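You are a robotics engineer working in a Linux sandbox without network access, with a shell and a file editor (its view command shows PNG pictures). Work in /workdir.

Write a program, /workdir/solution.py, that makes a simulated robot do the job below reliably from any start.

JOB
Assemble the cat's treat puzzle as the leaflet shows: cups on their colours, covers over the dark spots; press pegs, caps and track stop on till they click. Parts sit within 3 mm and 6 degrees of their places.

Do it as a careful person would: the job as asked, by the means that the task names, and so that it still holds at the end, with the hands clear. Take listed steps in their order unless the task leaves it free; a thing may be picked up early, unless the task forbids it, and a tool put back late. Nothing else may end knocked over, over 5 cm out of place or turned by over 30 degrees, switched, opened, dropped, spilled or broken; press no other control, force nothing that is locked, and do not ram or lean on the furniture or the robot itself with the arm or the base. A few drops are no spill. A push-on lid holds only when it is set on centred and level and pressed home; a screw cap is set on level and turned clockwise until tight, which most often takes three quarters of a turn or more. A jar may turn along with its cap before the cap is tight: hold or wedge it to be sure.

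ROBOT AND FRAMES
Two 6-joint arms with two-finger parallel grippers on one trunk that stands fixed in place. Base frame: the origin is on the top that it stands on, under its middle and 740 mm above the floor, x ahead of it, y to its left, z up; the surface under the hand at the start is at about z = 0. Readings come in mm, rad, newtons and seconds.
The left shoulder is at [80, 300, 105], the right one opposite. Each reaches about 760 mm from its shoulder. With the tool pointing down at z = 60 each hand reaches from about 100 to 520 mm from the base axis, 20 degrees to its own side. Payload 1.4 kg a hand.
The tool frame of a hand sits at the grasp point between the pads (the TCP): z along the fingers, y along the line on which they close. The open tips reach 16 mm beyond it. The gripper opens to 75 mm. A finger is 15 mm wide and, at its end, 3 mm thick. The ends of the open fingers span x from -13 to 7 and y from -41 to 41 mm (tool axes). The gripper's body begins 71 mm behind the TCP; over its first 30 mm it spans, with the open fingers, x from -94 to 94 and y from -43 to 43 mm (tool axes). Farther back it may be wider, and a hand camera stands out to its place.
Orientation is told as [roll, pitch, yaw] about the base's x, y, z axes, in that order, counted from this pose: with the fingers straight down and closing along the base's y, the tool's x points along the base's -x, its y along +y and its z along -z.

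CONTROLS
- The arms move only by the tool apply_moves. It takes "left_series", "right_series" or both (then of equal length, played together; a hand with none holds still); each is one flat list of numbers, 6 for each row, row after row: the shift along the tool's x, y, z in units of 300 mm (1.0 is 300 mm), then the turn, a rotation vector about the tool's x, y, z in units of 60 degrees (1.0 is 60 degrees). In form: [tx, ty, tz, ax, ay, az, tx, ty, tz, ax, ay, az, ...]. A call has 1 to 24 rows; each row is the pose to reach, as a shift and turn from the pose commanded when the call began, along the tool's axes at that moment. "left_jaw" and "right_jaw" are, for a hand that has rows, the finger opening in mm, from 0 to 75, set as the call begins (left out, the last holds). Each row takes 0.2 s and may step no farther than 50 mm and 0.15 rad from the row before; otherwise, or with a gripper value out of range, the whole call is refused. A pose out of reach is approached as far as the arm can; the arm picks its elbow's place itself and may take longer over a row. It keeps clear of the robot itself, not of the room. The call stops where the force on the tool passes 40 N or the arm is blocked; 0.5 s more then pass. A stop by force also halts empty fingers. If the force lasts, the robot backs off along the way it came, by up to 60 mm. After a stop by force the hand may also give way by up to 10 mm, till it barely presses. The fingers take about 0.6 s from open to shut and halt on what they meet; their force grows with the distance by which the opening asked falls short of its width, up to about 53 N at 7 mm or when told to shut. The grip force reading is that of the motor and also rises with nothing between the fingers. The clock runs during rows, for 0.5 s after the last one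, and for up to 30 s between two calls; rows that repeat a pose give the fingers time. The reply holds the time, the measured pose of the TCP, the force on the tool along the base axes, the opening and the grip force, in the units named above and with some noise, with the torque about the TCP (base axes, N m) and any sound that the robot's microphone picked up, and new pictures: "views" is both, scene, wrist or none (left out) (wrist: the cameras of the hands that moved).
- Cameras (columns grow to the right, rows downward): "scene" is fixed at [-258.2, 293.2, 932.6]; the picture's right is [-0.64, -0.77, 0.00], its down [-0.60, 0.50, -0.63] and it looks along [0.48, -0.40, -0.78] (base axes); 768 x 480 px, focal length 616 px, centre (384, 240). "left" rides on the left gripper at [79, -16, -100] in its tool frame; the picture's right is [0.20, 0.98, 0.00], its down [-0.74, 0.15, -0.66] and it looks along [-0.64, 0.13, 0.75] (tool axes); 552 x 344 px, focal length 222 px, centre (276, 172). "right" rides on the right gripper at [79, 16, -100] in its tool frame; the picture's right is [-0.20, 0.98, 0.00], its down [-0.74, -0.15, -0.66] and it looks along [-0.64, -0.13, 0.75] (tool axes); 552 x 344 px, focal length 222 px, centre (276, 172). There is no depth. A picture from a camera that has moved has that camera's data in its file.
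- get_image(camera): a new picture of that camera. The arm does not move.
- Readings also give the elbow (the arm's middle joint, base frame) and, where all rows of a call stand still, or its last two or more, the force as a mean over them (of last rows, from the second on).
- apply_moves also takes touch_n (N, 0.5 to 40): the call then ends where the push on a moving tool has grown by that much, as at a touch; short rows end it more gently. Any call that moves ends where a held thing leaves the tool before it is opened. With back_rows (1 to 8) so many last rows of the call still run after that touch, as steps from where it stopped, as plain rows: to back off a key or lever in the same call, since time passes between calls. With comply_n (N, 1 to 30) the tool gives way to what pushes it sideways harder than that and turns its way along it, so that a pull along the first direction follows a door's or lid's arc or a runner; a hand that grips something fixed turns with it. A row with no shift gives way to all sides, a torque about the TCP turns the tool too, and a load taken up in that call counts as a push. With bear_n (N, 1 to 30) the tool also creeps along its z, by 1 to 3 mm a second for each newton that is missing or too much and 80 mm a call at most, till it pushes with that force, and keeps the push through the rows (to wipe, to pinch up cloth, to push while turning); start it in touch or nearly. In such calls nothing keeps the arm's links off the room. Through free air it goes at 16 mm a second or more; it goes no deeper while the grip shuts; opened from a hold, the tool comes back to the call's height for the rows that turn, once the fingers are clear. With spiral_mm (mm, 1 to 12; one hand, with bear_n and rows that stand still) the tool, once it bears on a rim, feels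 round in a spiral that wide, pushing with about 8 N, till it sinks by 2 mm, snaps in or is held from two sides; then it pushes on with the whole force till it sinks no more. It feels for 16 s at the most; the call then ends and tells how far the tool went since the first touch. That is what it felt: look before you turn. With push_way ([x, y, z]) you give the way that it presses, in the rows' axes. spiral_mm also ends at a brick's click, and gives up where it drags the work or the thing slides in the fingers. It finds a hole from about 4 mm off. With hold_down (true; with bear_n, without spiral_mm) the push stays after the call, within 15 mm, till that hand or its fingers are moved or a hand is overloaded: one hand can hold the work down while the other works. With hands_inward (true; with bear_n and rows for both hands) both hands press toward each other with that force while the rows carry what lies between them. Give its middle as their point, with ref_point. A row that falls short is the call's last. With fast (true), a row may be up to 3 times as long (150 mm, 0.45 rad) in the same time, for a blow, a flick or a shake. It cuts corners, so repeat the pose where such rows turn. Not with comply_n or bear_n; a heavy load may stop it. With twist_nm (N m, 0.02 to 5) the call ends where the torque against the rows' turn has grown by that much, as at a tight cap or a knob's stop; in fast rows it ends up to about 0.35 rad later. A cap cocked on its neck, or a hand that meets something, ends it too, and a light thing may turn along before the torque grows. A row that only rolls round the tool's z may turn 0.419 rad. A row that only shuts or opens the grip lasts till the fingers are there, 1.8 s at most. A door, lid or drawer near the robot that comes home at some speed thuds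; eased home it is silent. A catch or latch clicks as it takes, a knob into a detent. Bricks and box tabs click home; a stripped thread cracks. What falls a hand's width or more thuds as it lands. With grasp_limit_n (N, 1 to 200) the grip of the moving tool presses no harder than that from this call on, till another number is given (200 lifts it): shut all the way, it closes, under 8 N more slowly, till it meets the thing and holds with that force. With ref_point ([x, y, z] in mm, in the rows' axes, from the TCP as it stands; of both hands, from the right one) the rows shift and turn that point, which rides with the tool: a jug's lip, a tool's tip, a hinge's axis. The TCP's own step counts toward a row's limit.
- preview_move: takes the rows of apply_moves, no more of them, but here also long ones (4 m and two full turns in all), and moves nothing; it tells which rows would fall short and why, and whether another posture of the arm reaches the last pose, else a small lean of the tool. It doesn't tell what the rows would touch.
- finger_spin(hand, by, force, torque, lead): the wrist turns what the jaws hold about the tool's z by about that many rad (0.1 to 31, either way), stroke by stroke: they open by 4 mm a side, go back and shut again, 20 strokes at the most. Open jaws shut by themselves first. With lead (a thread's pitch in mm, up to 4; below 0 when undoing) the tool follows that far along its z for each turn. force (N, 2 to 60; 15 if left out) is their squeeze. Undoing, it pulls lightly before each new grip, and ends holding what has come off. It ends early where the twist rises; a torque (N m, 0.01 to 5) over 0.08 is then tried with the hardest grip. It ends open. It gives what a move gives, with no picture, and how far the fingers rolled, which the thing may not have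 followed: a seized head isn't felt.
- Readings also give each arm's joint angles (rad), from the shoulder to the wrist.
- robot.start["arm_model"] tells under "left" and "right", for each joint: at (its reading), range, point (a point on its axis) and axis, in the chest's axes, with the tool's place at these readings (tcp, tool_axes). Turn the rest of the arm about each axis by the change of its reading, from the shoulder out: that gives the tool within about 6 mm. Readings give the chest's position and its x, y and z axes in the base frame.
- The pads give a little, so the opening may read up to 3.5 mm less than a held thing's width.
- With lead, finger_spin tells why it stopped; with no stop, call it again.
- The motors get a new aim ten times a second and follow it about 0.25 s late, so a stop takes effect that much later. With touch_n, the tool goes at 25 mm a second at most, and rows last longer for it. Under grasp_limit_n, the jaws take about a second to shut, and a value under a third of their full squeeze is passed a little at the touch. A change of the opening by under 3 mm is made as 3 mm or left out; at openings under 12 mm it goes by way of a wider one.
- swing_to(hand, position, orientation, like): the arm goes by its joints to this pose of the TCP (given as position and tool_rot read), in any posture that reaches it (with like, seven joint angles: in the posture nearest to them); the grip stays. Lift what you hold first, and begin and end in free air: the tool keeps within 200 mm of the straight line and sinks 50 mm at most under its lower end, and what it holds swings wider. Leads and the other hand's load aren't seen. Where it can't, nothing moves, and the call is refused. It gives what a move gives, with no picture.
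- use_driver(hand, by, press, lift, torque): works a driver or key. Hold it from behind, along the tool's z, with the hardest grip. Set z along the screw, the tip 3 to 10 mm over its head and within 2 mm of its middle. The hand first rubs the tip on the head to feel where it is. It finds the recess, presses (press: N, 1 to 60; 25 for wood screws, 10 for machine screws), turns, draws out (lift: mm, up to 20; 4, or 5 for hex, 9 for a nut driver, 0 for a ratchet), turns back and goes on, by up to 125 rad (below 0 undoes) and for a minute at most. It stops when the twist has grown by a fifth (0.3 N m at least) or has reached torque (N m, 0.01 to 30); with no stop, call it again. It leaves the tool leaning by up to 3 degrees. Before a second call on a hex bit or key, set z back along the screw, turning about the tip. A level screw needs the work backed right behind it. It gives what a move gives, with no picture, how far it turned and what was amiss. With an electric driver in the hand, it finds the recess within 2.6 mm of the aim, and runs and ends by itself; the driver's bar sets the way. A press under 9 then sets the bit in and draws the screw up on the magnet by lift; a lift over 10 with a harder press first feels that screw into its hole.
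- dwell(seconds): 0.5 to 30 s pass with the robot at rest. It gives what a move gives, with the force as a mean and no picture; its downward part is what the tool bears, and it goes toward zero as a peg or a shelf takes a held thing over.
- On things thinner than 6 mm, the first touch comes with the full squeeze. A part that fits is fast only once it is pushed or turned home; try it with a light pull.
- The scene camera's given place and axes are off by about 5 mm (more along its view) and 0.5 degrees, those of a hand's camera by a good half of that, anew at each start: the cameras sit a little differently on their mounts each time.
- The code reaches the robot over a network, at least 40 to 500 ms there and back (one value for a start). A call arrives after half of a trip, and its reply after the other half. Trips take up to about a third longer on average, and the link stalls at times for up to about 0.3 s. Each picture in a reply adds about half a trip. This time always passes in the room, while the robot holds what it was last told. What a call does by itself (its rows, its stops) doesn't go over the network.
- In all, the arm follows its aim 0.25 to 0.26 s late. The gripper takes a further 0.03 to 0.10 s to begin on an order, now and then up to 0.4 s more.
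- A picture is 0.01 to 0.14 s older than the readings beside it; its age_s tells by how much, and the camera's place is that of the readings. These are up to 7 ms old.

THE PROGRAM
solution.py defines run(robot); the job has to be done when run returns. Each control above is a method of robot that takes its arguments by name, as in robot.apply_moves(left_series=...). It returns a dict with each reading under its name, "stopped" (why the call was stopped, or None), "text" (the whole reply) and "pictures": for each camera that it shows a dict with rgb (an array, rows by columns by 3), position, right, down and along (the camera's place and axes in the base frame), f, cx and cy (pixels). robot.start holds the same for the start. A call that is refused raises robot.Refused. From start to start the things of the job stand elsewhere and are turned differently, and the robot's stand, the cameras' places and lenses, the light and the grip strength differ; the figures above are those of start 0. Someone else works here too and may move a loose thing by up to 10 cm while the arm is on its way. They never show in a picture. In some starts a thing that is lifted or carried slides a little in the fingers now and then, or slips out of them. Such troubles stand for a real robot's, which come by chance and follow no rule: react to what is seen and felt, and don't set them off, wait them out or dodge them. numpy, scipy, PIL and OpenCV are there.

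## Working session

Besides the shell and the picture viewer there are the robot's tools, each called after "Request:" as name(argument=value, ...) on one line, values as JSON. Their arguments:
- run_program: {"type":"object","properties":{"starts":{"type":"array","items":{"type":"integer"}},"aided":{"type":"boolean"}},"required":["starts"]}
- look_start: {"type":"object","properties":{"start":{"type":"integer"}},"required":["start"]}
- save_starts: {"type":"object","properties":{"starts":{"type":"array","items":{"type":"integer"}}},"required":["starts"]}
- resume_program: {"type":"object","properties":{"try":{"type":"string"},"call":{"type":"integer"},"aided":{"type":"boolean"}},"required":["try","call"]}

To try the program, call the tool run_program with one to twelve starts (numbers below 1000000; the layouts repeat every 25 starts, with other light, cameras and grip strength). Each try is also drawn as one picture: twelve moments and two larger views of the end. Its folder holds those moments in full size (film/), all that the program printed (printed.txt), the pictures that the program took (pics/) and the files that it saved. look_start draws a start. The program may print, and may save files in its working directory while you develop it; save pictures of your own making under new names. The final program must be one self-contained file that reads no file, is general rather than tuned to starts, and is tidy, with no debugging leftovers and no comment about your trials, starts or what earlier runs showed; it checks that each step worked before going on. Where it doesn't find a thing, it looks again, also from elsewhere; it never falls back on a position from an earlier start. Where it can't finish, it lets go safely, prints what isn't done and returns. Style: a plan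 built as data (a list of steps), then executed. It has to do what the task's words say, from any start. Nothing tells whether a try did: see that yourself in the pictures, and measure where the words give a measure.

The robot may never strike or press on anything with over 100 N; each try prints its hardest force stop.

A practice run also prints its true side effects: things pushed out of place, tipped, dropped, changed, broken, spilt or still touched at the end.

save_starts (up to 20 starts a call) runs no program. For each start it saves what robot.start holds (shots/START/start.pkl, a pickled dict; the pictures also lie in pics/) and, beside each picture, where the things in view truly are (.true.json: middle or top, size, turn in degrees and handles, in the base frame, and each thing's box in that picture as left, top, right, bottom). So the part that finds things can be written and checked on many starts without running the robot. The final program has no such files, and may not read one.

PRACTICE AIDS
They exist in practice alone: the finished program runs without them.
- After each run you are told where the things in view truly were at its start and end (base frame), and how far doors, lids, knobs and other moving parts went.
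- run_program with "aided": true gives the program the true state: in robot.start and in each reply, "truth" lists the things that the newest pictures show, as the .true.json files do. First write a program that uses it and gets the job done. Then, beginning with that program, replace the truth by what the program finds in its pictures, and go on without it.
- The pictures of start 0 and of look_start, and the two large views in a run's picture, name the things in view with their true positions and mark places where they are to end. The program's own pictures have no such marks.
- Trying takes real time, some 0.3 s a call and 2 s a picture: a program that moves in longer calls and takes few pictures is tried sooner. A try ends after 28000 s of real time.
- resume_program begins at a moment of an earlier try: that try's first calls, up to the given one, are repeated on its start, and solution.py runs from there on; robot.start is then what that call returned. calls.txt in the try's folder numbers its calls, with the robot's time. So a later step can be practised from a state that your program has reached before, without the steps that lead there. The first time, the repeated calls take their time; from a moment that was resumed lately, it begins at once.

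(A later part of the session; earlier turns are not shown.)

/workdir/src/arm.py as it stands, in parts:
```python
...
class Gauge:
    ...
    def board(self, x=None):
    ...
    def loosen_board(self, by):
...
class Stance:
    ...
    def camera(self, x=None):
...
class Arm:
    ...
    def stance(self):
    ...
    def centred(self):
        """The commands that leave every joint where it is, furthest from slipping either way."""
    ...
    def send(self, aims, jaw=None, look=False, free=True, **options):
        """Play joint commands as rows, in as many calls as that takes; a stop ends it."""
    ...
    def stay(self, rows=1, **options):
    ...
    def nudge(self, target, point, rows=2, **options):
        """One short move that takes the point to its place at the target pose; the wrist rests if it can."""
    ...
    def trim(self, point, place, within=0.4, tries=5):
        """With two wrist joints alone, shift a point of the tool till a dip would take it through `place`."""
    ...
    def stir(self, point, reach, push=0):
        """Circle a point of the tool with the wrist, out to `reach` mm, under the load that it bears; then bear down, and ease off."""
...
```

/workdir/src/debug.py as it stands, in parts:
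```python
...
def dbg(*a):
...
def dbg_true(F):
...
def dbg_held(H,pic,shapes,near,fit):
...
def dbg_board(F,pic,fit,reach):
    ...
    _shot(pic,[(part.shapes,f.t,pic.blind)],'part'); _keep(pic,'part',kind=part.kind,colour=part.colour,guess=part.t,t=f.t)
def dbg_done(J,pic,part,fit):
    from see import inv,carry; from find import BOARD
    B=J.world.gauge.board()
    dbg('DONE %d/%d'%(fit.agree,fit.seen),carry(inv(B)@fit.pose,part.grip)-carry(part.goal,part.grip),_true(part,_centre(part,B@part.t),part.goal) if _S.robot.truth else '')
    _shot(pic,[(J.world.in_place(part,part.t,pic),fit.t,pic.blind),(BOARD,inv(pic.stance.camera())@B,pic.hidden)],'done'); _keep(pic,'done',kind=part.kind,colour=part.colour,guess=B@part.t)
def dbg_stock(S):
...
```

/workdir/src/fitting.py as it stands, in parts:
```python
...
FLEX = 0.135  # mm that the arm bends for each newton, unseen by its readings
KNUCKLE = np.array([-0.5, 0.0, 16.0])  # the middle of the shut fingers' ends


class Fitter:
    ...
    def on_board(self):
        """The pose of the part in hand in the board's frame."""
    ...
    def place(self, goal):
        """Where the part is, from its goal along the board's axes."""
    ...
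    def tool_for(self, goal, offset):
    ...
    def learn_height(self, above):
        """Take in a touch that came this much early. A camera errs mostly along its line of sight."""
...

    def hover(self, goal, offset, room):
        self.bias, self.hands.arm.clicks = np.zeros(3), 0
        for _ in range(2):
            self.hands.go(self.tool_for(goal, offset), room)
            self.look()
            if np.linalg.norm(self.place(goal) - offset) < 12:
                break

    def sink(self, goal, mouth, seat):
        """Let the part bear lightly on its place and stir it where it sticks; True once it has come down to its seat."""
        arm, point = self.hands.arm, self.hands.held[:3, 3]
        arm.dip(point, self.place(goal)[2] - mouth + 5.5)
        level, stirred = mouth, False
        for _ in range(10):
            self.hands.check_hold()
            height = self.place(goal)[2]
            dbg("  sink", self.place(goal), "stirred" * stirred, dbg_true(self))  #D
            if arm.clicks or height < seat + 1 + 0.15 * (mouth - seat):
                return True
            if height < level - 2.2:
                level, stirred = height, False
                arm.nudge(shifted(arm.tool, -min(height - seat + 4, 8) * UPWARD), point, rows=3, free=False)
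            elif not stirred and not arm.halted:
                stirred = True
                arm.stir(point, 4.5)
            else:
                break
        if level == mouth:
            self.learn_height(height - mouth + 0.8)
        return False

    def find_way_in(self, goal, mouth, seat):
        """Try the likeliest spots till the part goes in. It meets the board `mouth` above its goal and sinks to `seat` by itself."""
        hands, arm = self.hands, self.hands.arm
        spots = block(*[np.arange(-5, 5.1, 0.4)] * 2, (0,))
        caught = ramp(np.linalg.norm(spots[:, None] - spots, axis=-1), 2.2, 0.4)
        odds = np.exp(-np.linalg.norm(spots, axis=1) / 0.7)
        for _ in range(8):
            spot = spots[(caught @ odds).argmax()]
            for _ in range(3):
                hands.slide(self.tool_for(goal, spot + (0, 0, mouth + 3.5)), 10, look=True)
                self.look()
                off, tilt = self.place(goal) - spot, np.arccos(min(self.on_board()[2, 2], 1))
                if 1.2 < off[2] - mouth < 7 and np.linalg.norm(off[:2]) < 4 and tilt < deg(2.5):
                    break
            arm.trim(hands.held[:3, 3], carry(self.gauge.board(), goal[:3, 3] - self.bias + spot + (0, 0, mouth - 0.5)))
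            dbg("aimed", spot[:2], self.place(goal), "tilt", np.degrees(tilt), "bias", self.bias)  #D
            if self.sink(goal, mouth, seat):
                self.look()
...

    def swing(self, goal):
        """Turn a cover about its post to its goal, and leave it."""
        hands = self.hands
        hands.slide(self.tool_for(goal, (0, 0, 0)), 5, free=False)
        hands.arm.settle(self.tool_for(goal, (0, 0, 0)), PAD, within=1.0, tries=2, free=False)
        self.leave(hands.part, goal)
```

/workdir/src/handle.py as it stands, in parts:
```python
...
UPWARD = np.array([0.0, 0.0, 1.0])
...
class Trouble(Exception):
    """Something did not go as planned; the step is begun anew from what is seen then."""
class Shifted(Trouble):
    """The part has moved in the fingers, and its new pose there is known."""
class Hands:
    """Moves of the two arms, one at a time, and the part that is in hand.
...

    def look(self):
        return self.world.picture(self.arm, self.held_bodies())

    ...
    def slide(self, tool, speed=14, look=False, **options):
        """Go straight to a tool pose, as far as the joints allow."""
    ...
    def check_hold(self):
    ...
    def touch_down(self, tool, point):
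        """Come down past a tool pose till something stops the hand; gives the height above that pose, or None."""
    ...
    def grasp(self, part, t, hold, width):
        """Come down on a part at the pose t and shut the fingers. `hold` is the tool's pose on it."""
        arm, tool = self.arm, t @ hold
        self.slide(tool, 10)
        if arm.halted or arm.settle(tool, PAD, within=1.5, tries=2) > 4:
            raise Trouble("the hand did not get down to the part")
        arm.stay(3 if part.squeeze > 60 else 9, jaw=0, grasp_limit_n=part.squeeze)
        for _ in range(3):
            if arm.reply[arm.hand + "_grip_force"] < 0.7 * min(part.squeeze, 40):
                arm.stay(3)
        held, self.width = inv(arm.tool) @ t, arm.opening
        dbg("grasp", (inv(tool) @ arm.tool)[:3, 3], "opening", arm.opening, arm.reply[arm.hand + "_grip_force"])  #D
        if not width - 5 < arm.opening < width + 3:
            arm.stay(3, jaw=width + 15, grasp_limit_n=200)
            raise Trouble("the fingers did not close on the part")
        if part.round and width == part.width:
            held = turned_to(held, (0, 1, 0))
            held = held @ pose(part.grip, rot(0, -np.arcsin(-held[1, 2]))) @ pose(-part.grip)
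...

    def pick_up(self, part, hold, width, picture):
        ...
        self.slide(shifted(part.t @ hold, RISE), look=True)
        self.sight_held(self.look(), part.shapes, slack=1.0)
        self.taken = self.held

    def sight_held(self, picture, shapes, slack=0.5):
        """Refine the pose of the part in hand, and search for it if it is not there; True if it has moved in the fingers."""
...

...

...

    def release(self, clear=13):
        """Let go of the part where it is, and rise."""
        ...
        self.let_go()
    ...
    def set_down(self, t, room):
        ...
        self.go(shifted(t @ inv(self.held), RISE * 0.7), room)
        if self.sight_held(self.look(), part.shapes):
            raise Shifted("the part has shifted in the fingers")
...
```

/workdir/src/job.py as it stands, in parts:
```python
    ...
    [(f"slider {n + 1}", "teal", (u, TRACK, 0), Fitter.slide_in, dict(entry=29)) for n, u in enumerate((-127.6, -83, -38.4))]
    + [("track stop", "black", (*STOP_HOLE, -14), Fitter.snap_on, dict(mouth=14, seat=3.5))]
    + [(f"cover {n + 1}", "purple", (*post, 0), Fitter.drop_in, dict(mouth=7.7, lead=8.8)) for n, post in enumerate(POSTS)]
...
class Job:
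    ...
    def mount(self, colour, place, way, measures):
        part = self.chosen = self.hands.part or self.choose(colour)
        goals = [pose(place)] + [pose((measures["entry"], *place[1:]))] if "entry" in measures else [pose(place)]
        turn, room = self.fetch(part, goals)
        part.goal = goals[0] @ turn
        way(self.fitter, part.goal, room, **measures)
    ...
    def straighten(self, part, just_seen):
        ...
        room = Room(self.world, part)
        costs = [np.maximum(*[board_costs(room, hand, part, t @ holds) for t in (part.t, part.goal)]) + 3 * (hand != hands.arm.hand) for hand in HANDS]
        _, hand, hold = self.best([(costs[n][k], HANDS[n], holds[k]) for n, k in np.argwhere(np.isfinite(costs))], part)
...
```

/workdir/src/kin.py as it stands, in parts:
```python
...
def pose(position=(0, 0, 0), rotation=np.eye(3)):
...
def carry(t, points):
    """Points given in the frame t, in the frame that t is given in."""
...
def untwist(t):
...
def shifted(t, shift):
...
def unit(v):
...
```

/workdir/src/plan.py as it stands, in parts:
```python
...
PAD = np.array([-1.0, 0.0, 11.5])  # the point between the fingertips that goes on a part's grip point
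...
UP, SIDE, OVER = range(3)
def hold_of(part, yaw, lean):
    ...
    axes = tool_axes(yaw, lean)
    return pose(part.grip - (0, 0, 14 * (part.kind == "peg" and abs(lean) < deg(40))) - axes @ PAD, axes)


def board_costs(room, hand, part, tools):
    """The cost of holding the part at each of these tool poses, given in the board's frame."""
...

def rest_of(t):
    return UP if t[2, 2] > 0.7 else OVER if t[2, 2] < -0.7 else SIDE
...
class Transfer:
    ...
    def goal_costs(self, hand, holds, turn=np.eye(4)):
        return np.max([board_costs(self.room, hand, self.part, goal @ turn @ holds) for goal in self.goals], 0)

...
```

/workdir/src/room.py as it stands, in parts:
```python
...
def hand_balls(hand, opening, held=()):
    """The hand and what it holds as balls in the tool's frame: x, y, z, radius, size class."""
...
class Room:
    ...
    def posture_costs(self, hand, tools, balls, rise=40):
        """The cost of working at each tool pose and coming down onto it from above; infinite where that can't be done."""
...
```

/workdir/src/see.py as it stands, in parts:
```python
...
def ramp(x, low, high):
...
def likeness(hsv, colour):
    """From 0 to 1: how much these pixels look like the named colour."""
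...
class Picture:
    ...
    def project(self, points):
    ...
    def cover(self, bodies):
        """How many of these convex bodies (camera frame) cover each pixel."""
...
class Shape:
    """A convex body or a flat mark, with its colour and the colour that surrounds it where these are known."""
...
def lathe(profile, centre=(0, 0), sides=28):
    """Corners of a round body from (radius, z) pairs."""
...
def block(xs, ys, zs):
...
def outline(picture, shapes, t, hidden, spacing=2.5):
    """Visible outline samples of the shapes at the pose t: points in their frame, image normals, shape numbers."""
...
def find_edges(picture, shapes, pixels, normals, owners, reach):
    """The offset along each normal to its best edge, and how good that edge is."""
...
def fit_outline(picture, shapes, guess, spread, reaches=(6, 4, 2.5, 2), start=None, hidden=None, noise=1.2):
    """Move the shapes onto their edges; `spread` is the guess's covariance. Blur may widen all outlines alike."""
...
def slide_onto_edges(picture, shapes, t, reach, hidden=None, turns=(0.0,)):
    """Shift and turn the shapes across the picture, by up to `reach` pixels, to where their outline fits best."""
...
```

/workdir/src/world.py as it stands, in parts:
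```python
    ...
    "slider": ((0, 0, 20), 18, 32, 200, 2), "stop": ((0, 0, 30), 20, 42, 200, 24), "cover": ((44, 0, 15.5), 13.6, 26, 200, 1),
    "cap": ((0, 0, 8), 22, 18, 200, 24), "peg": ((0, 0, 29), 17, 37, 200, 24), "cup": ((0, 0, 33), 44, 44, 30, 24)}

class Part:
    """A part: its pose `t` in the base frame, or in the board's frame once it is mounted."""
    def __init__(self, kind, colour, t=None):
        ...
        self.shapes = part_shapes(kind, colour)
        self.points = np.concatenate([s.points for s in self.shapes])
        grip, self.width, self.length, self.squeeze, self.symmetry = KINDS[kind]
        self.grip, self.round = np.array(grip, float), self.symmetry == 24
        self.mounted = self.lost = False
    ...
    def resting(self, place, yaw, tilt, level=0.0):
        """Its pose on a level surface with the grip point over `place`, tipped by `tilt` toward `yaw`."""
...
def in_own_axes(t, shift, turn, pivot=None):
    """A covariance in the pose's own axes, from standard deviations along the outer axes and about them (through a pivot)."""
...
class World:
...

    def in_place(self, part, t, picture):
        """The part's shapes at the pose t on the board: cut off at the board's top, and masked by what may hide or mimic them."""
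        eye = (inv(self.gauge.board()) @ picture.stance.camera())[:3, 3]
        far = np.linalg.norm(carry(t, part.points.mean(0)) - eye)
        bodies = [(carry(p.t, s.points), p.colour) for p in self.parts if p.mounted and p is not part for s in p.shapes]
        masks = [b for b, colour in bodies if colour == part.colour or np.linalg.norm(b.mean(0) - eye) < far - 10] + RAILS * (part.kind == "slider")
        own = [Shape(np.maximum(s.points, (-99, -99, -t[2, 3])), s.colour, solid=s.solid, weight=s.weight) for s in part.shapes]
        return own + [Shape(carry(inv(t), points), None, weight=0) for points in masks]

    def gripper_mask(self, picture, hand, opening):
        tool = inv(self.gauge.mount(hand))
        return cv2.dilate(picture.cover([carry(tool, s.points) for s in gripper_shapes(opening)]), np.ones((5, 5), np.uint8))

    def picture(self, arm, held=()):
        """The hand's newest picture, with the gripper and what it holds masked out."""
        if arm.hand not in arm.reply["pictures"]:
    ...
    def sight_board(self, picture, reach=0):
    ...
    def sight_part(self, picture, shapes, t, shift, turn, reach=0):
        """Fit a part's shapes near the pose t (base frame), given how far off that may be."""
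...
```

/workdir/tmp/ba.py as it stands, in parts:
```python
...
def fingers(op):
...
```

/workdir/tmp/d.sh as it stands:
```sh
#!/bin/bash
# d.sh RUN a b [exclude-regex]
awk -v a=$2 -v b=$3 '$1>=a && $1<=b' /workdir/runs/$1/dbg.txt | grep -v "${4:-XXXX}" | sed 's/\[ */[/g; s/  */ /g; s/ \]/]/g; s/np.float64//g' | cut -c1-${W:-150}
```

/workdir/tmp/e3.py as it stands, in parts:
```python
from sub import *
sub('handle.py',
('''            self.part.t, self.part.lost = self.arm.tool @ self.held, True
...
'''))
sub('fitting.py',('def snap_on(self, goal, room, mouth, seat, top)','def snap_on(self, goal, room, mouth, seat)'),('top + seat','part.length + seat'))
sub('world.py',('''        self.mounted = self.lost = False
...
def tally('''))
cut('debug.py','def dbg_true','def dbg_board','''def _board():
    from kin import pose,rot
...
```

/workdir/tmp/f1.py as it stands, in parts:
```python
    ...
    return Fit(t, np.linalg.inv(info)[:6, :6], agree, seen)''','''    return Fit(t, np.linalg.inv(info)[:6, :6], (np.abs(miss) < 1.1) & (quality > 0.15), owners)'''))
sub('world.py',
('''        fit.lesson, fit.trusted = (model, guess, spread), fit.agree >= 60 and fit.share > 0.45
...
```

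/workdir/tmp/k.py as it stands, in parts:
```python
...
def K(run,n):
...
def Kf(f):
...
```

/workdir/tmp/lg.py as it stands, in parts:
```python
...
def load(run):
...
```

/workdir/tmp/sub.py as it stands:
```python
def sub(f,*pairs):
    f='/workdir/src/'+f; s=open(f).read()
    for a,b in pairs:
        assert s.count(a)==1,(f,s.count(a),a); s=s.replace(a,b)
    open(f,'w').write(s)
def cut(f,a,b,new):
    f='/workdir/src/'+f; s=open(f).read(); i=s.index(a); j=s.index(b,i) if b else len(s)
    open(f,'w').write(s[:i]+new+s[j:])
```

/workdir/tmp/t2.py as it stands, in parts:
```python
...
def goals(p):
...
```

```bash
cd /workdir/tmp; cat > f2.py <<'E'
from sub import *
sub('world.py',
('''        self.points = np.concatenate([s.points for s in self.shapes])
''','''        self.points = np.concatenate([s.points for s in self.shapes])
        self.edges = [Shape(self.points, None)] if kind == "cap" else [Shape(s.points, None) for s in self.shapes]
'''),
('''    "cap": ((0, 0, 8), 22, 18, 200, 24), "peg": ((0, 0, 29), 17, 37, 200, 24), "cup": ((0, 0, 33), 44, 44, 30, 24)}''',
 '''    "cap": ((0, 0, 8), 22, 18, 200, 24), "peg": ((0, 0, 21), 17.3, 37, 200, 24), "cup": ((0, 0, 33), 44, 44, 30, 24)}'''))
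cut('world.py','    def in_place(self','    def gripper_mask','''    def in_place(self, part, t, picture):
        """The edges of a part at the pose t on the board, above the board's top; what stands before it is masked in the picture."""
        eye = inv(picture.stance.camera()) @ self.gauge.board()
        far = np.linalg.norm(carry(eye @ t, part.points.mean(0)))
        bodies = [carry(eye @ p.t, s.points) for p in self.parts if p.mounted and p is not part for s in p.shapes]
        masks = [b for b in bodies if np.linalg.norm(b.mean(0)) < far - 10]
        edges = [Shape(np.maximum(s.points, (-99, -99, -t[2, 3])), None) for s in part.edges]
        if part.kind == "slider" and t[2, 3] < 4:
            masks += [carry(eye, rail) for rail in RAILS]
            edges = [Shape(edges[1].points * (1, 1, 0) + (0, 0, 12), None, solid=False), edges[2],
                     Shape(block((-22, 22), (-11.5, 11.5), (0, 12)), None, solid=False, weight=0.5)]
        picture.blind = picture.blind | picture.cover(masks)
        return edges

''')
sub('plan.py',('''    return pose(part.grip - (0, 0, 14 * (part.kind == "peg" and abs(lean) < deg(40))) - axes @ PAD, axes)''',
'''    return pose(part.grip - (0, 0, 6 * (part.kind == "peg" and abs(lean) < deg(40))) - axes @ PAD, axes)'''))
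cut('handle.py','    def sight_held(self','    def release','''    def sight_held(self, picture, edges=None, slack=0.5, search=True):
        """Refine the pose of the part in hand, and search for it if it is not there; True if it has moved in the fingers."""
        part, eye = self.part, inv(self.gauge.mount(self.arm.hand))
        edges = edges or part.edges

        def fit_near(held, slide, swing, start=None):
            spread = in_own_axes(held, (slide, 0.3, slide), (0.008, swing, 0.02), PAD)
            return fit_outline(picture, edges, eye @ held, spread, (3, 2, 2), start, picture.blind)

        near = fit = fit_near(self.taken, slack, 0.01)
        if search and near.share < 0.62:
            for swing in deg([0, -8, 8, -17, 17, -28, 28, -40, 40, -55, 55]):
                held = pose(PAD, rot(1, swing)) @ pose(-PAD) @ self.taken
                other = fit_near(held, 4, 0.08 if swing else 0.02, slide_onto_edges(picture, part.shapes, eye @ held, 14, picture.blind))
                if other.share > max(0.7, near.share + 0.25) and other.agree * other.share > max(20, 1.2 * fit.agree * fit.share):
                    fit = other
        dbg_held(self, picture, edges, near, fit)  #D
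        before, self.held = self.held, inv(eye) @ fit.t
        if fit is not near:
            self.taken = self.held
        return fit is not near and np.linalg.norm(carry(self.held, part.points) - carry(before, part.points), axis=1).max() > 3

''')
sub('handle.py',("self.sight_held(self.look(), part.shapes, slack=1.0)","self.sight_held(self.look(), slack=1.0)"),
("self.sight_held(self.look(), part.shapes):","self.sight_held(self.look()):"))
E
python f2.py
cat > hs.py <<'E'
from k import *
import debug,handle,collections
class G:
    def mount(s,h): return s.m
res=collections.defaultdict(list); rng=np.random.default_rng(0)
def cap(H,pic,shapes,near,fit): H.near,H.fit=near,fit
handle.dbg_held=cap
files=[f for f in sorted(glob.glob('/workdir/runs/020*/k/*held.pkl'))]
cnt=collections.Counter(); last={}
for f in files:
    d=pickle.load(open(f,'rb')); key=(f[:-18],d['guess'].round(1).tobytes())
    hv=carry(inv(d['board'])@d['camera']@d['guess'],(0,0,0))
    cnt[key[0],d['kind'],round((d['mount']@d['guess'])[0,3],0)]+=1
    if cnt[key[0],d['kind'],round((d['mount']@d['guess'])[0,3],0)]>2: continue
    p,d=Kf(f); H=Hands.__new__(Hands); H.gauge=G(); H.gauge.m=d['mount']; H.arm=type('A',(),dict(hand='left')); H.part=Part(d['kind'],d['colour'])
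    g=d['mount']@d['guess']; H.taken=H.held=g; r=H.sight_held(p); base=H.held; row=[H.near.share,H.fit is not H.near]
    if H.fit is not H.near: print('SLID',f[-28:],d['kind'],H.near.agree,H.near.seen,H.fit.agree,H.fit.seen,np.degrees(untwist(H.held@inv(g))[4]).round())
    for sh,sw in ((2,0),(4,0),(7,0),(0,8),(0,20),(3,35)):
        H.taken=H.held=pose((0,0,-sh))@pose(PAD,rot(1,deg(sw*rng.choice([-1,1]))))@pose(-PAD)@base; H.sight_held(p)
        row.append(np.linalg.norm(carry(H.held,(0,0,0))-carry(base,(0,0,0))))
    res[d['kind']].append(row)
for k,v in res.items():
    v=np.array(v,float); print(k,len(v),'share q',np.quantile(v[:,0],[0,.1,.5]).round(2).tolist(),'slid',v[:,1].sum(),'median err',np.median(v[:,2:],0),'>2mm %',(v[:,2:]>2).mean(0)*100)
E
python hs.py
```

```text
SLID s/020_start2/k/0158_held.pkl stop 7 33 30 30 -0.0
SLID s/020_start2/k/0294_held.pkl stop 16 43 32 34 -9.0
SLID s/020_start2/k/0306_held.pkl cover 52 121 108 117 -17.0
SLID s/020_start2/k/0789_held.pkl cup 20 73 75 76 0.0
SLID s/020_start3/k/0927_held.pkl cup 54 90 83 85 0.0
SLID s/020_start7/k/0151_held.pkl cap 13 27 24 25 0.0
SLID s/020_start7/k/0807_held.pkl cup 50 83 79 81 0.0
slider 9 share q [0.25, 0.26, 0.41] slid 0.0 median err [ 1.9  4.   7.   2.6  6.9 13.2] >2mm % [ 22.2  77.8 100.   66.7  77.8  77.8]
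stop 28 share q [0.21, 0.7, 1.0] slid 2.0 median err [1.8 1.2 3.2 3.9 1.5 2.8] >2mm % [ 7.1 39.3 75.  71.4 46.4 75. ]
cover 11 share q [0.43, 0.86, 0.97] slid 1.0 median err [1.9 3.8 1.6 3.9 1.  1. ] >2mm % [ 0.  72.7 18.2 54.5 27.3 27.3]
cap 17 share q [0.26, 0.41, 0.83] slid 1.0 median err [1.9 3.8 4.6 1.2 3.  5.8] >2mm % [ 5.9 70.6 94.1  5.9 82.4 82.4]
peg 20 share q [0.89, 0.97, 1.0] slid 0.0 median err [1.9 1.7 5.5 3.9 9.8 3.8] >2mm % [  0.  45.  85.  70.  75. 100.]
cup 16 share q [0.27, 0.6, 0.96] slid 3.0 median err [1.6 3.8 1.5 2.6 1.  1.3] >2mm % [ 6.2 75.  18.8 50.  18.8 18.8]
```

```bash
cd /workdir/tmp; for r in 1 2 3 7; do echo start $r; grep -B2 SLID ../runs/020_start$r/dbg.txt | grep -v '^--\|board' | sed 's/\[ */[/g; s/  */ /g; s/ \]/]/g' | cut -c1-110 | head -${N:-24}; done; ./d.sh 020_start3 920 935; ./d.sh 020_start7 800 812
```

```text
start 1
61 slid 35.5 [36.7 0.4 -0.4] true [36.6 0. 0.] t1 y1
62 slid 16.7 [18.3 0.3 -0.5] true [18.6 0. 0.] t1 y1
62 held 20/31 [-0.6 0. 1.3] [-0. -20.2 -0.2] SLID 32/36
start 2
84 slid 71.5 [74.8 0.4 -0.] true [76.7 -0.9 0.] t1 y0
85 slid 54.8 [68.8 0. 0.] true [70.7 -1. 1.] t1 y0
86 held 7/20 [2.2 -0. 1.] [0.1 -28.6 0.7] SLID 32/35
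95 slid 28.4 [33.8 -0.6 -0.1] true [36.7 -1.6 1.] t1 y0
96 slid 13.8 [23.3 -1. -0.4] true [26.7 -0.8 0.] t1 y0
97 held 4/22 [3. -0. 2.3] [0.1 -27.4 0.9] SLID 31/36
104 grasp [-0.6 -0.6 -0.6] opening 16.7 51.9
105 slid 4.3 [4.9 -0.3 0.2] true [7.7 -0.1 0.] t0 y-2
105 held 11/23 [3.1 -0. 2.1] [0.1 -25.7 0.6] SLID 35/36
278 sink [0.3 -3.1 9.1] true [-0.4 0.2 9.] t5
279 sink [0.2 -1.3 1.2] true [-0.4 1.2 2.] t5
280 held 20/29 [1.3 -0. -0.5] [0.1 3.9 0.] SLID 30/31
289 sink [-0.4 -0.2 14.2] true [-1.5 4.1 14.] t2
290 sink [-0.4 0.1 14.2] stirred true [-1.5 4.1 14.] t2
292 held 23/39 [-2.8 -0.1 3.] [0.4 15. -0.6] SLID 35/43
292 TROUBLE the part has shifted in the fingers
294 held 16/43 [2.1 0.1 -1.] [-0.5 -19.4 -0.] SLID 35/35
302 part ['106/123'] [-1.1 -0.5 -0.3] axis -60 ('true', array([1. , 1. , -0.2]), -60.0, 0)
305 grasp [-1.3 0.9 0.6] opening 12.4 52.3
306 held 59/123 [1.5 -0. 4.1] [0. -17.8 -1.3] SLID 108/116
787 grasp [-0.1 1.1 0.] opening 42.9 30.3
788 held 74/74 [-0.9 0. -0.3] [-0.3 -1.7 0.] 
789 held 22/74 [3. 0.1 0.4] [-0.1 0.6 -0.1] SLID 76/76
start 3
131 table at -0.7
134 grasp [-1.2 -0.5 -0.9] opening 20.4 56.3
135 held 24/37 [2.2 -0. 0.9] [0. -61.3 0.] SLID 32/36
148 grasp [0.2 -0.6 0.5] opening 20.6 55.3
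149 held 24/34 [-0.4 -0. -0.2] [-0. -0. 0.] 
150 held 19/34 [-1.6 -0. 2.7] [-0. 10. 0.] SLID 33/33
249 sink [-0. -0.2 7.] true [-0.4 0.5 10.] t97
250 sink [-0.4 0. 7.1] stirred true [-1.5 1.4 10.] t97
252 held 13/42 [-0.3 0. -0.2] [0. -60. 0.] SLID 29/40
922 part ['110/121'] [2.6 -2.4 -1.1] axis 9 ('true', array([-0.3, 0.6, -1.4]), 63.0, 0)
926 grasp [0.3 -0.5 -0.3] opening 43.0 27.3
927 held 53/90 [-2. 0.2 -0.5] [-0.2 0.6 0.5] SLID 81/85
start 7
149 grasp [-0.8 -0.3 -0.2] opening 20.8 52.4
150 held 12/36 [0.6 0. 0.5] [-0. -0.1 0.] 
151 held 13/36 [-0.8 -0. 0.6] [-0. 11.8 0.] SLID 31/34
921 ===== red cup clock 1791 cpu 136
921 take left cost 18.5 lean -45 [632.1 431. 21.7] 0
922 part ['110/121'] [2.6 -2.4 -1.1] axis 9 ('true', array([-0.3, 0.6, -1.4]), 63.0, 0)
926 grasp [0.3 -0.5 -0.3] opening 43.0 27.3
927 held 53/90 [-2. 0.2 -0.5] [-0.2 0.6 0.5] SLID 81/85
929 held 82/84 [-0.1 0.1 0.] [-0.1 0.4 0.] 
931 down at -0.0
933 take left cost 0.0 lean 0 [421. 493. 22.] 0
934 part ['88/88'] [1. -3.2 -0.3] axis 106 ('true', array([-1. , -0.2, -0.3]), -170.0, 0)
802 part ['106/113'] [8.2 -0.4 0.6] axis -1 ('true', array([8.6, 3.5, 0.4]), 47.0, 0)
806 grasp [1. 0.7 0.1] opening 42.1 30.5
807 held 72/81 [-1. 0.2 -0.8] [-0.4 2.2 1.3] 
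809 held 71/81 [-0. 0.1 -0.1] [-0.1 0.5 0.] 
812 down at -3.2
```

```bash
cd /workdir/tmp; cat > f3.py <<'E'
from sub import *
cut('handle.py','        if search and near.share < 0.62:','        dbg_held','''        for swing in deg([0, -8, 8, -17, 17, -28, 28, -40, 40, -55, 55] * search):
            margin = 0.2 if swing and fit is near else 0.1
            if fit.share + margin < 1:
                held = pose(PAD, rot(1, swing)) @ pose(-PAD) @ self.taken
                other = fit_near(held, 4, 0.08 if swing else 0.01, slide_onto_edges(picture, edges, eye @ held, 12, picture.blind))
                if other.share > max(0.72, fit.share + margin) and other.agree > max(20, fit.agree + 2):
                    fit = other
''')
E
python f3.py
python - <<'E'
import re
s=open('/workdir/tmp/hs.py').read()
s=s.replace("row.append(np.linalg.norm(carry(H.held,(0,0,0))-carry(base,(0,0,0))))","e=H.held[:3,3]-base[:3,3]; w=unit(base[:3,3]-d['mount'][:3,3]); row.append(np.linalg.norm(e-w*(e@w)))")
s=s.replace("    p,d=Kf(f); H=","    if hv[2]<25 and abs(hv[0])<180 and abs(hv[1])<100: continue\n    p,d=Kf(f); H=").replace(">2: continue",">3: continue")
open('/workdir/tmp/hs.py','w').write(s)
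E
time python hs.py
```

```text
SLID s/020_start1/k/0170_held.pkl cap 19 23 23 23 -0.0
SLID s/020_start2/k/0158_held.pkl stop 7 33 29 29 -0.0
SLID s/020_start2/k/0294_held.pkl stop 16 43 32 34 -9.0
SLID s/020_start2/k/0306_held.pkl cover 52 121 108 117 -17.0
SLID s/020_start2/k/0335_held.pkl cap 20 23 24 24 -0.0
SLID s/020_start3/k/0135_held.pkl cap 22 26 27 27 -0.0
SLID s/020_start3/k/0149_held.pkl cap 18 23 22 22 -0.0
SLID s/020_start3/k/0150_held.pkl cap 16 23 22 22 -0.0
SLID s/020_start3/k/0176_held.pkl cap 11 27 21 27 -54.0
SLID s/020_start3/k/0927_held.pkl cup 54 90 83 85 0.0
SLID s/020_start7/k/0151_held.pkl cap 13 27 24 25 0.0
SLID s/020_start7/k/0807_held.pkl cup 50 83 79 81 0.0
slider 2 share q [0.66, 0.69, 0.8] slid 0.0 median err [0.8 1.1 3.3 2.7 3.3 6.7] >2mm % [  0.   0. 100. 100.  50.  50.]
stop 22 share q [0.21, 0.82, 1.0] slid 2.0 median err [0.2 0.1 0.8 1.  1.  0.8] >2mm % [ 0.   9.1 18.2  9.1  9.1 31.8]
cover 8 share q [0.43, 0.73, 0.97] slid 1.0 median err [0.2 0.2 0.1 0.1 0.2 0.3] >2mm % [0. 0. 0. 0. 0. 0.]
cap 17 share q [0.26, 0.41, 0.83] slid 7.0 median err [0.5 0.4 1.  0.9 1.5 2.9] >2mm % [ 0.  17.6 35.3  0.  35.3 88.2]
peg 21 share q [0.69, 0.89, 1.0] slid 0.0 median err [0.7 0.4 1.5 1.9 3.3 1.1] >2mm % [ 0.  47.6 47.6 47.6 52.4 47.6]
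cup 7 share q [0.6, 0.6, 0.98] slid 2.0 median err [0.3 0.2 0.3 0.4 0.2 0.8] >2mm % [ 0.   0.   0.  14.3  0.   0. ]
real	0m38.385s
user	0m38.291s
sys	0m0.445s
```

```bash
cd /workdir/tmp; sed 's/row.append(np.linalg.norm(e-w\*(e@w)))/row.append(np.linalg.norm(e-w*(e@w))); d["kind"]=="peg" and sh==4 and print(f[-22:-9],"%d\/%d"%(H.near.agree,H.near.seen),"%d\/%d"%(H.fit.agree,H.fit.seen),e,"axis",base[:3,2],base[:3,3])/; s/^    p,d=Kf/    p,d=Kf/' hs.py | sed "s/^    hv=carry/    if d['kind']!='peg': continue\n    hv=carry/" > hs2.py; python hs2.py
```

```text
start1/k/0189 1/11 1/11 [-0.  0. -4.] axis [ 0.8  0.  -0.7] [-21.9  -0.   30.9]
start1/k/0190 1/11 1/11 [-0.  0. -4.] axis [ 0.8  0.  -0.7] [-22.   -0.   30.8]
start1/k/0204 2/20 21/21 [ 0.4 -0.  -1. ] axis [-0. -0. -1.] [-0.8 -0.  26. ]
start1/k/0206 1/19 21/21 [ 0.9  0.  -1.3] axis [ 0. -0. -1.] [-1.2 -0.1 25.8]
start1/k/0224 27/42 44/44 [ 0.4  0.1 -0.4] axis [-1.  -0.   0.1] [27.7  0.2 10.2]
start1/k/0225 19/41 39/43 [ 0.2  0.  -0.5] axis [-1.  -0.   0.1] [27.7  0.  10.4]
start1/k/0236 4/13 4/13 [ 0.  0. -4.] axis [ 0.8  0.  -0.7] [-21.6  -0.   32.2]
start1/k/0248 2/19 21/21 [ 0.8  0.  -1.2] axis [ 0.  0. -1.] [-1.7 -0.1 25.9]
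start2/k/0363 8/11 8/11 [ 0.1 -0.  -3.9] axis [ 0.8 -0.  -0.7] [-21.2   0.1  30.6]
start2/k/0558 10/15 10/15 [ 0.  -0.  -3.9] axis [ 0.9 -0.   0.3] [-28.8   0.    3.5]
start2/k/0569 0/13 0/13 [ 0. -0. -4.] axis [ 0.8 -0.  -0.7] [-21.3   0.1  30.4]
start2/k/0584 3/12 3/12 [ 0. -0. -4.] axis [ 0.8  0.  -0.7] [-22.7  -0.   31.8]
start3/k/0498 4/21 23/23 [ 0.2  0.  -0.6] axis [ 0.  0. -1.] [-0.8  0.  26.9]
start3/k/0789 2/21 22/22 [ 0.6  0.  -0.9] axis [ 0.  0. -1.] [-0.5  0.1 26.6]
start7/k/0179 14/41 43/43 [-0.   0.1 -0. ] axis [-1.  -0.   0.1] [28.8  0.2 10.3]
start7/k/0181 16/41 41/42 [-0.  -0.  -0.1] axis [-1.  -0.   0.1] [28.6  0.2 10.3]
start7/k/0193 1/12 1/12 [ 0.  0. -4.] axis [ 0.8  0.  -0.7] [-21.5  -0.   31.7]
start7/k/0205 23/39 40/40 [-0.  -0.  -0.6] axis [-0.8  0.  -0.6] [22.5 -0.1 28. ]
start7/k/0206 16/39 39/42 [ 0.9 -0.2 -1.5] axis [-0.8  0.  -0.5] [22.4 -0.6 27.9]
start7/k/0493 0/12 0/12 [ 0.  0. -4.] axis [ 1.  -0.   0.1] [-31.3   0.1   8.7]
start7/k/0494 2/13 2/13 [-0.  0. -4.] axis [ 1.  -0.   0.1] [-31.4   0.1   9.1]
peg 21 share q [0.69, 0.89, 1.0] slid 0.0 median err [0.7 0.4 1.5 1.7 3.9 2.2] >2mm % [ 0.  47.6 47.6 47.6 52.4 52.4]
```

```bash
cd /workdir/tmp; cat > f4.py <<'E'
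from sub import *
sub('handle.py',("other.agree > max(20, fit.agree + 2)","other.agree > max(18 if swing else 11, fit.agree + 2)"))
cut('plan.py','def board_costs','def rest_of','''def course_of(start, goal):
    """Poses along the straight way from one pose to another."""
    way = (start - goal)[:3, 3]
    return np.array([start] + [shifted(goal, share * way) for share in np.linspace(1, 0, int(np.linalg.norm(way) / 25) + 2)[1:]])


def board_costs(room, hand, part, course):
    """The cost of holds along a course of tool poses in the board's frame; at a price, a hold may serve for its beginning only."""
    costs = np.maximum.accumulate([room.posture_costs(hand, room.gauge.board() @ tools, hand_balls(hand, part.width + 9)) for tools in course])
    leans, along = np.arccos(np.clip(-course[0][:, 2, 2], -1, 1)), course[0][:, 0, 0]
    costs = np.maximum(costs[:2].max(0), np.minimum(costs, 24).mean(0)) + (leans / 0.13) ** 2
    return costs + (part.kind == "cover") * (2 * along ** 2 + 3 * ramp(along, 0, 1))


''')
sub('plan.py',("return np.max([board_costs(self.room, hand, self.part, goal @ turn @ holds) for goal in self.goals], 0)",
 "return board_costs(self.room, hand, self.part, [goal @ turn @ holds for goal in self.goals])"))
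sub('job.py',('''        goals = [pose(place)] + [pose((measures["entry"], *place[1:]))] if "entry" in measures else [pose(place)]
''','''        goals = course_of(pose((measures["entry"], *place[1:])), pose(place)) if "entry" in measures else [pose(place)]
'''),("part.goal = goals[0] @ turn","part.goal = goals[-1] @ turn"),
("costs = [np.maximum(*[board_costs(room, hand, part, t @ holds) for t in (part.t, part.goal)]) + 3 * (hand != hands.arm.hand) for hand in HANDS]",
 "costs = [board_costs(room, hand, part, course_of(part.t, part.goal)[:, None] @ holds) + 3 * (hand != hands.arm.hand) for hand in HANDS]"),
("dict(mouth=14, seat=3.5)","dict(mouth=14, seat=3.5)"))
sub('fitting.py',("KNUCKLE = np.array([-0.5, 0.0, 16.0])  # the middle of the shut fingers' ends\n",""))
cut('fitting.py','    def look(self)','    def hover','''    def look(self, search=True):
        """See anew where the board lies and how the part sits in the fingers."""
        hands = self.hands
        picture = hands.look()
        moved = hands.part and hands.sight_held(picture, self.world.in_place(hands.part, self.on_board(), picture), search=search)
        for doubt, reach in ((0.5, 0), (6, 20), (50, np.inf)):
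            self.gauge.loosen_board(doubt)
            fit = self.world.sight_board(picture, reach)
            dbg_board(self, picture, fit, reach)  #D
            if fit.trusted and moved:
                raise Shifted("the part has shifted in the fingers")
            if fit.trusted:
                return picture
        raise Trouble("the board is not in sight")

''')
cut('fitting.py','    def sink(self','    def swing(self','''    def sink(self, goal, mouth, seat):
        """Let the part bear lightly on its place and stir it where it sticks; True once it has come down to its seat."""
        arm, point = self.hands.arm, self.hands.held[:3, 3]
        arm.dip(point, self.place(goal)[2] - mouth + 5.5)
        level, deep, stirred = mouth, seat + 1 + 0.15 * (mouth - seat), False
        for _ in range(10):
            self.hands.check_hold()
            height = self.place(goal)[2]
            dbg("  sink", self.place(goal), "stirred" * stirred, dbg_true(self))  #D
            if arm.clicks or height < deep:
                return True
            if height < level - 2.2:
                level, stirred = height, False
                arm.nudge(shifted(arm.tool, -min(height - seat + 4, 8) * UPWARD), point, rows=3, free=False)
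            elif not stirred and not arm.halted:
                stirred, firm = True, seat > 0 and height < seat + 6.5
                deep = max(deep, height - 1.6) if firm else deep
                arm.stir(point, 4.5, 12 * firm)
            else:
                break
        if level == mouth:
            self.learn_height(height - mouth + 0.8)
        return False

    def ways_in(self, goal, mouth, seat):
        """Try the likeliest spots, and yield when the part goes in. It meets the board `mouth` above its goal and sinks to `seat`."""
        hands, arm = self.hands, self.hands.arm
        spots = block(*[np.arange(-5, 5.1, 0.4)] * 2, (0,))
        caught = ramp(np.linalg.norm(spots[:, None] - spots, axis=-1), 2.2, 0.4)
        odds = np.exp(-np.linalg.norm(spots, axis=1) / 0.7)
        for _ in range(8):
            spot = spots[(caught @ odds).argmax()]
            for _ in range(3):
                hands.slide(self.tool_for(goal, spot + (0, 0, mouth + 3.5)), 10, look=True)
                self.look()
                off, tilt = self.place(goal) - spot, np.arccos(min(self.on_board()[2, 2], 1))
                if 1.2 < off[2] - mouth < 7 and np.linalg.norm(off[:2]) < 4 and tilt < deg(2.5):
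                    break
            arm.trim(hands.held[:3, 3], carry(self.gauge.board(), goal[:3, 3] - self.bias + spot + (0, 0, mouth - 0.5)))
            dbg("aimed", spot[:2], self.place(goal), "tilt", np.degrees(tilt), "bias", self.bias)  #D
            if self.sink(goal, mouth, seat):
                if not arm.clicks:
                    self.look(search=False)
                off = self.place(goal)
                dbg("in", off, dbg_true(self))  #D
                if arm.clicks or (np.linalg.norm(off[:2]) < 4 and off[2] < mouth - 1.5 * (seat == 0)):
                    yield
            odds *= 1 - 0.8 * caught[(caught @ odds).argmax()]
            arm.dip(hands.held[:3, 3], min(self.place(goal)[2] - mouth, 0) - 3)
        raise Trouble("the part found no way in")

    def press(self, goal):
        """Push the part down harder and harder, till it clicks or has gone too far; then ease off."""
        arm = self.hands.arm
        give, force = arm.give(self.hands.held[:3, 3]), 0
        for stronger in (12, 19, 25, 30, 35, 39, 43):
            if arm.clicks or arm.halted or self.place(goal)[2] < -4 - 1.3 * FLEX * force or arm.reply[arm.hand + "_ft_force"][2] > 35:
                break
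            arm.send(arm.centred() + give * np.linspace(force, stronger, 3)[1:, None], free=False)
            force = stronger
            dbg("press", force, self.place(goal), arm.reply[arm.hand + "_ft_force"], arm.clicks, dbg_true(self))  #D
        if force:
            arm.send([arm.centred() - give * force / 8] * 2, free=False)
        return arm.clicks > 0

    def leave(self, part, t):
        """Let go of a part that should now have the pose t on the board; True if it is seen there or near by."""
        if self.hands.part:
            self.hands.release(9)
        part.t, part.mounted, part.lost = t, True, False
        return self.inspect(part, self.look())

    def inspect(self, part, picture):
        """Fit a mounted part in a picture; False if it is not seen."""
        board, edges = self.gauge.board(), self.world.in_place(part, part.t, picture)
        fit = self.world.sight_part(picture, edges, board @ part.t, (3, 3, 0.4), (0.01, 0.01, 0.08), 10)
        body = picture.cover([carry(fit.t, s.points) for s in edges]) > picture.blind * 9
        coloured = likeness(picture.hsv[body], part.colour).mean() if body.sum() > 1 else 0
        dbg_done(self, picture, part, fit, edges, coloured)  #D
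        if fit.share < 0.4 or fit.agree < 15 or coloured < 0.4:
            return False
        part.t = inv(board) @ fit.pose
        return True

    def snap_on(self, goal, room, mouth, seat):
        """Set the part on its pin and press it home."""
        part = self.hands.part
        self.hover(goal, (0, 0, mouth + 18), room)
        for _ in self.ways_in(goal, mouth, seat):
            if self.press(goal):
                break
        self.leave(part, goal)
        part.t = goal

    def drop_in(self, goal, room, mouth, lead=0):
        """Lower the part into a loose fit; a thinner pin may lead the way, from `lead` above the mouth."""
        part = self.hands.part
        self.hover(goal, (0, 0, mouth + lead + 15), room)
        if lead:
            self.hands.slide(self.tool_for(goal, (0, 0, mouth + lead + 3)), 10)
        next(self.ways_in(goal, mouth, 0))
        self.hands.touch_down(self.tool_for(goal, self.place(goal) * (1, 1, 0)), self.hands.held[:3, 3])
        if not self.leave(part, goal) or np.linalg.norm((part.t - goal)[:2, 3]) > 3.5:
            part.t, part.mounted = self.gauge.board() @ part.t, False
            raise Trouble("the part is not seated")

    def slide_in(self, goal, room, entry):
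        """Set the part on the board at `entry` along the track, and push it from there to its goal."""
        hands, start = self.hands, entry - goal[0, 3]
        self.hover(goal, (start, 0, 22), room)
        hands.slide(self.tool_for(goal, (start, 0, 3)), 10)
        height = hands.touch_down(self.tool_for(goal, (start, 0, 0)), hands.held[:3, 3])
        dbg("slider down", height)  #D
        if height is None:
            raise Trouble("the board was not felt")
        self.learn_height(height + 0.3)
        self.slide_along(goal)

    def shove(self, goal, along, side=0.0):
        """Slide the part in hand over the board to a place, and see where it has got to."""
        self.hands.slide(self.tool_for(goal, (along, side, -0.3)), 6, look=True, free=False)
        self.look(search=False)
        dbg("shoved", along, side, self.place(goal), dbg_true(self))  #D
        return self.place(goal)

    def enter(self, goal):
        """Push a slider between the rails, making up for how far the hand strays to the side; True once it is in."""
        mouth, lead = TRACK_MOUTH - goal[0, 3], 0.0
        for side in (0, 0, 0, 1.2, -1.2):
            if self.place(goal)[0] > mouth - 3.5 and not self.hands.arm.halted:
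                if abs(self.shove(goal, mouth + 4, side + lead)[1] - side - lead) > 0.9:
                    self.hands.arm.nudge(self.tool_for(goal, (mouth + 4, side + lead, -0.3)), self.hands.held[:3, 3], free=False)
                lead -= 0.6 * np.clip(self.shove(goal, mouth - 9, side + lead)[1] - side, -2, 2)
        return self.place(goal)[0] <= mouth - 3.5

    def slide_along(self, goal):
        """Push a slider along the track toward its goal in short strokes, as far as it goes freely, and leave it."""
        part, stuck = self.hands.part, 0
        with suppress(Trouble):
            along = self.place(goal)[0] if self.enter(goal) else 0
            while abs(along) > 0.9 and stuck < 2 and not self.hands.arm.halted:
                aim = along - np.clip(along, -20, 12 if along + goal[0, 3] > -5 or stuck >= 1 else 25)
                stuck += 0.05 + 0.6 * (abs(along) < 3)
                along = self.shove(goal, aim)[0]
                if abs(along - aim) > 6:
                    stuck += 1
                    along = self.shove(goal, along + 2 * np.sign(along - aim))[0]
        self.leave(part, shifted(goal, self.place(goal) * (1, 1, 0)))

''')
sub('debug.py',("def dbg_done(J,pic,part,fit):","def dbg_done(J,pic,part,fit,edges,col):"),("dbg('DONE %d/%d'%(fit.agree,fit.seen)","dbg('DONE %d/%d c%.2f'%(fit.agree,fit.seen,col)"),("(J.world.in_place(part,part.t,pic),fit.t","(edges,fit.t"))
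sub('handle.py',("        arm.stay(3 if part.squeeze > 60 else 9, jaw=0, grasp_limit_n=part.squeeze)\n","        squeeze = min(part.squeeze, 25) if rest_of(t) == SIDE else part.squeeze\n        arm.stay(3 if squeeze > 60 else 7, jaw=0, grasp_limit_n=squeeze)\n"),
("0.7 * min(part.squeeze, 40)","0.7 * min(squeeze, 40)"))
E
python f4.py; grep -n "part \[" ../runs/020_start3/dbg.txt | sed -n 5,14p | cut -c1-140; grep -n "part \[" ../runs/020_start7/dbg.txt | sed -n 4,9p | cut -c1-140
```

```text
96:111 part ['90/92'] [ 2.5 -0.5 -0.1] axis -121 ('true', array([-0.6,  0.9, -0.3]), -121.0, 0)
113:129 part ['44/51'] [-0.   1.4 -0. ] axis -1 ('true', array([-0.6,  2.1,  0. ]), -104.0, 0)
120:143 part ['38/54'] [-0.2  2.7 -0. ] axis 112 ('true', array([-3. ,  3.7,  2. ]), 136.0, 0)
129:158 part ['22/48'] [ 1.  -0.6 -0. ] axis 122 ('true', array([-1.4,  0.5,  2. ]), 143.0, 0)
136:169 part ['38/52'] [-0.1  1.3 -0. ] axis -2 ('true', array([-1.2,  1.6, -2. ]), 101.0, 96)
186:238 part ['29/53'] [-0.8  0.1 -0. ] axis 15 ('true', array([ 0.7, -0.3, -2. ]), 3.0, 96)
203:259 part ['33/58'] [  5.9 -10.3   0.3] axis 120 ('true', array([ 5.7, -8.5,  0.3]), -1.0, 96)
208:269 part ['48/52'] [-0.3  0.5  0. ] axis 1 ('true', array([-1.6,  2.3,  0. ]), 64.0, 0)
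230:292 part ['36/46', '21/43'] [-0.7  1.6 -0.1] axis -24 ('true', array([-379.7,  158.7,    0.6]), -133.0, 94)
237:306 part ['42/43'] [-2.6 -3.9  0. ] axis -60 ('true', array([-1.9, -1.4, -0.5]), -61.0, 0)
72:82 part ['67/67'] [-1.8 -2.2 -0.2] axis 59 ('true', array([-1.1,  0.2, -0.2]), 148.0, 90)
79:96 part ['44/53'] [3.3 4.6 0. ] axis -120 ('true', array([1.2, 4.1, 0. ]), -31.0, 90)
87:110 part ['43/49'] [-0.   2.  -0.1] axis -126 ('true', array([-0.8,  0.3, -0.1]), -137.0, 0)
109:128 part ['95/97'] [-1.6 -1.3  0.3] axis -60 ('true', array([0.7, 0.3, 0.3]), -60.0, 0)
125:143 part ['50/54'] [-2.6  0.3 -0.1] axis -1 ('true', array([-1.9,  2.4, -0. ]), -105.0, 0)
157:173 part ['55/55', '30/57'] [-0.3  0.  -0. ] axis 28 ('true', array([-0.8, -0.6,  0.7]), 28.0, 94)
```

```bash
cd /workdir/tmp; G=0.9 python v.py 020_start3 7 32 2.6 129 143 158 169 238 259 269 o129 o143 o158 o169 o238 o259 o269; python - <<'E'
from k import *
for n in (129,143,158,169):
    p,d=K('020_start3',n); print([ (t['name'],t['centre'],t['size'],t['tilt']) for t in d['truth'] if 'cap' in t['name']])
E
```

```text
[('pivot cap', [352.0, 438.0, 9.0], [22.0, 22.0, 18.0], 0), ('pivot cap', [269.0, 561.0, 9.0], [22.0, 22.0, 18.0], 0)]
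[('pivot cap', [362.0, 453.0, 9.0], [22.0, 22.0, 18.0], 0), ('pivot cap', [269.0, 561.0, 9.0], [22.0, 22.0, 18.0], 0)]
[('pivot cap', [222.0, 454.0, 9.0], [22.0, 22.0, 18.0], 0), ('pivot cap', [269.0, 561.0, 9.0], [22.0, 22.0, 18.0], 0)]
[('pivot cap', [161.0, 493.0, 11.0], [22.0, 22.0, 18.0], 96), ('pivot cap', [269.0, 561.0, 9.0], [22.0, 22.0, 18.0], 0)]
```

View /workdir/tmp/a.png

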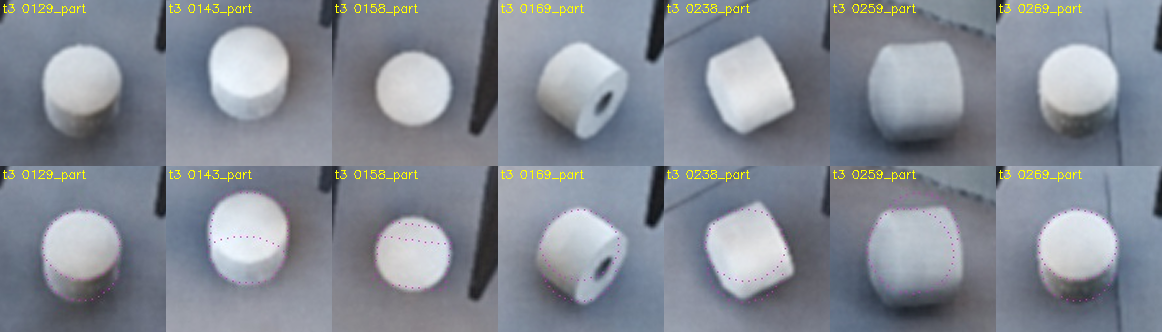

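```bash
cd /workdir/tmp; cat > capf.py <<'E'
from k import *
from scipy.optimize import minimize
E=[]
def prof(x): 
    r0,r1,z1,r2,z2=x; return [(r0,0),(r1,z1),(r2,z2),(r2/2.2,17.8)]
for f in sorted(glob.glob('/workdir/runs/0[12][09]*/k/*part.pkl')):
    p,d=Kf(f)
    if d['kind']!='cap': continue
    t=min([t for t in d['truth'] if 'cap' in t['name']],key=lambda t:np.linalg.norm(np.array(t['centre'])-d['guess'][:3,3]))
    P=Part('cap','white'); S=[Shape(lathe(prof([11,9.8,14,7,16.6])),None)]; P.points=S[0].points; c=(d['camera']@d['t'])@np.r_[0,0,9,1]
    best=None
    for yaw in (np.arange(24)*np.pi/12 if t['tilt'] else [0]):
        w=P.resting(c[:2],yaw,deg(t['tilt'])); g=inv(d['camera'])@w; sp=in_own_axes(w,(3,3,1),(.003,.003,.2))
        F=fit_outline(p,S,g,sp,(3,2,2),slide_onto_edges(p,S,g,10,p.blind),p.blind)
        if best is None or F.share>best[0].share: best=(F,sp)
    print(f[-22:-9],t['tilt'],best[0].agree,best[0].seen); E.append((p,best[0].t,best[1]))
def cost(x):
    S=[Shape(lathe(prof(x)),None)]; c=0
    for p,t,sp in E:
        F=fit_outline(p,S,t,sp,(2,),None,p.blind); pts,n,o=outline(p,S,F.t,p.blind,1.2); px=p.project(carry(F.t,pts)); off,q=find_edges(p,S,px,n,o,2)
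        w=q>.15; c+=np.minimum((off[w]-.15*np.median(off[w]))**2,1).mean()
    return c/len(E)
print('old',cost([11,11,13.5,8.4,17.7]))
r=minimize(cost,[11,9.8,14,7,16.6],method='Nelder-Mead',options=dict(maxfev=150,initial_simplex=np.array([11,9.8,14,7,16.6])+np.r_[np.zeros((1,5)),np.eye(5)*.6])); print(r.x.round(2).tolist(),r.fun)
E
time python capf.py
```

```text
start1/k/0312 0 36 39
start7/k/0210 0 29 41
start1/k/0159 0 0 39
start1/k/0164 0 37 40
start2/k/0328 0 37 40
start3/k/0129 0 29 39
start3/k/0143 0 35 39
start3/k/0158 0 33 33
start3/k/0169 96 36 40
start3/k/0238 96 33 40
start3/k/0259 96 34 46
start3/k/0269 0 35 40
start7/k/0143 0 37 42
old nan
[11.0, 9.8, 14.0, 7.0, 16.6] nan
numpy/_core/fromnumeric.py:3860: RuntimeWarning: Mean of empty slice.
  return _methods._mean(a, axis=axis, dtype=dtype,
numpy/_core/_methods.py:144: RuntimeWarning: invalid value encountered in scalar divide
  ret = ret.dtype.type(ret / rcount)
/workdir/tmp/capf.py:21: RuntimeWarning: Mean of empty slice.
  w=q>.15; c+=np.minimum((off[w]-.15*np.median(off[w]))**2,1).mean()

real	0m14.934s
user	0m14.778s
sys	0m0.617s
```

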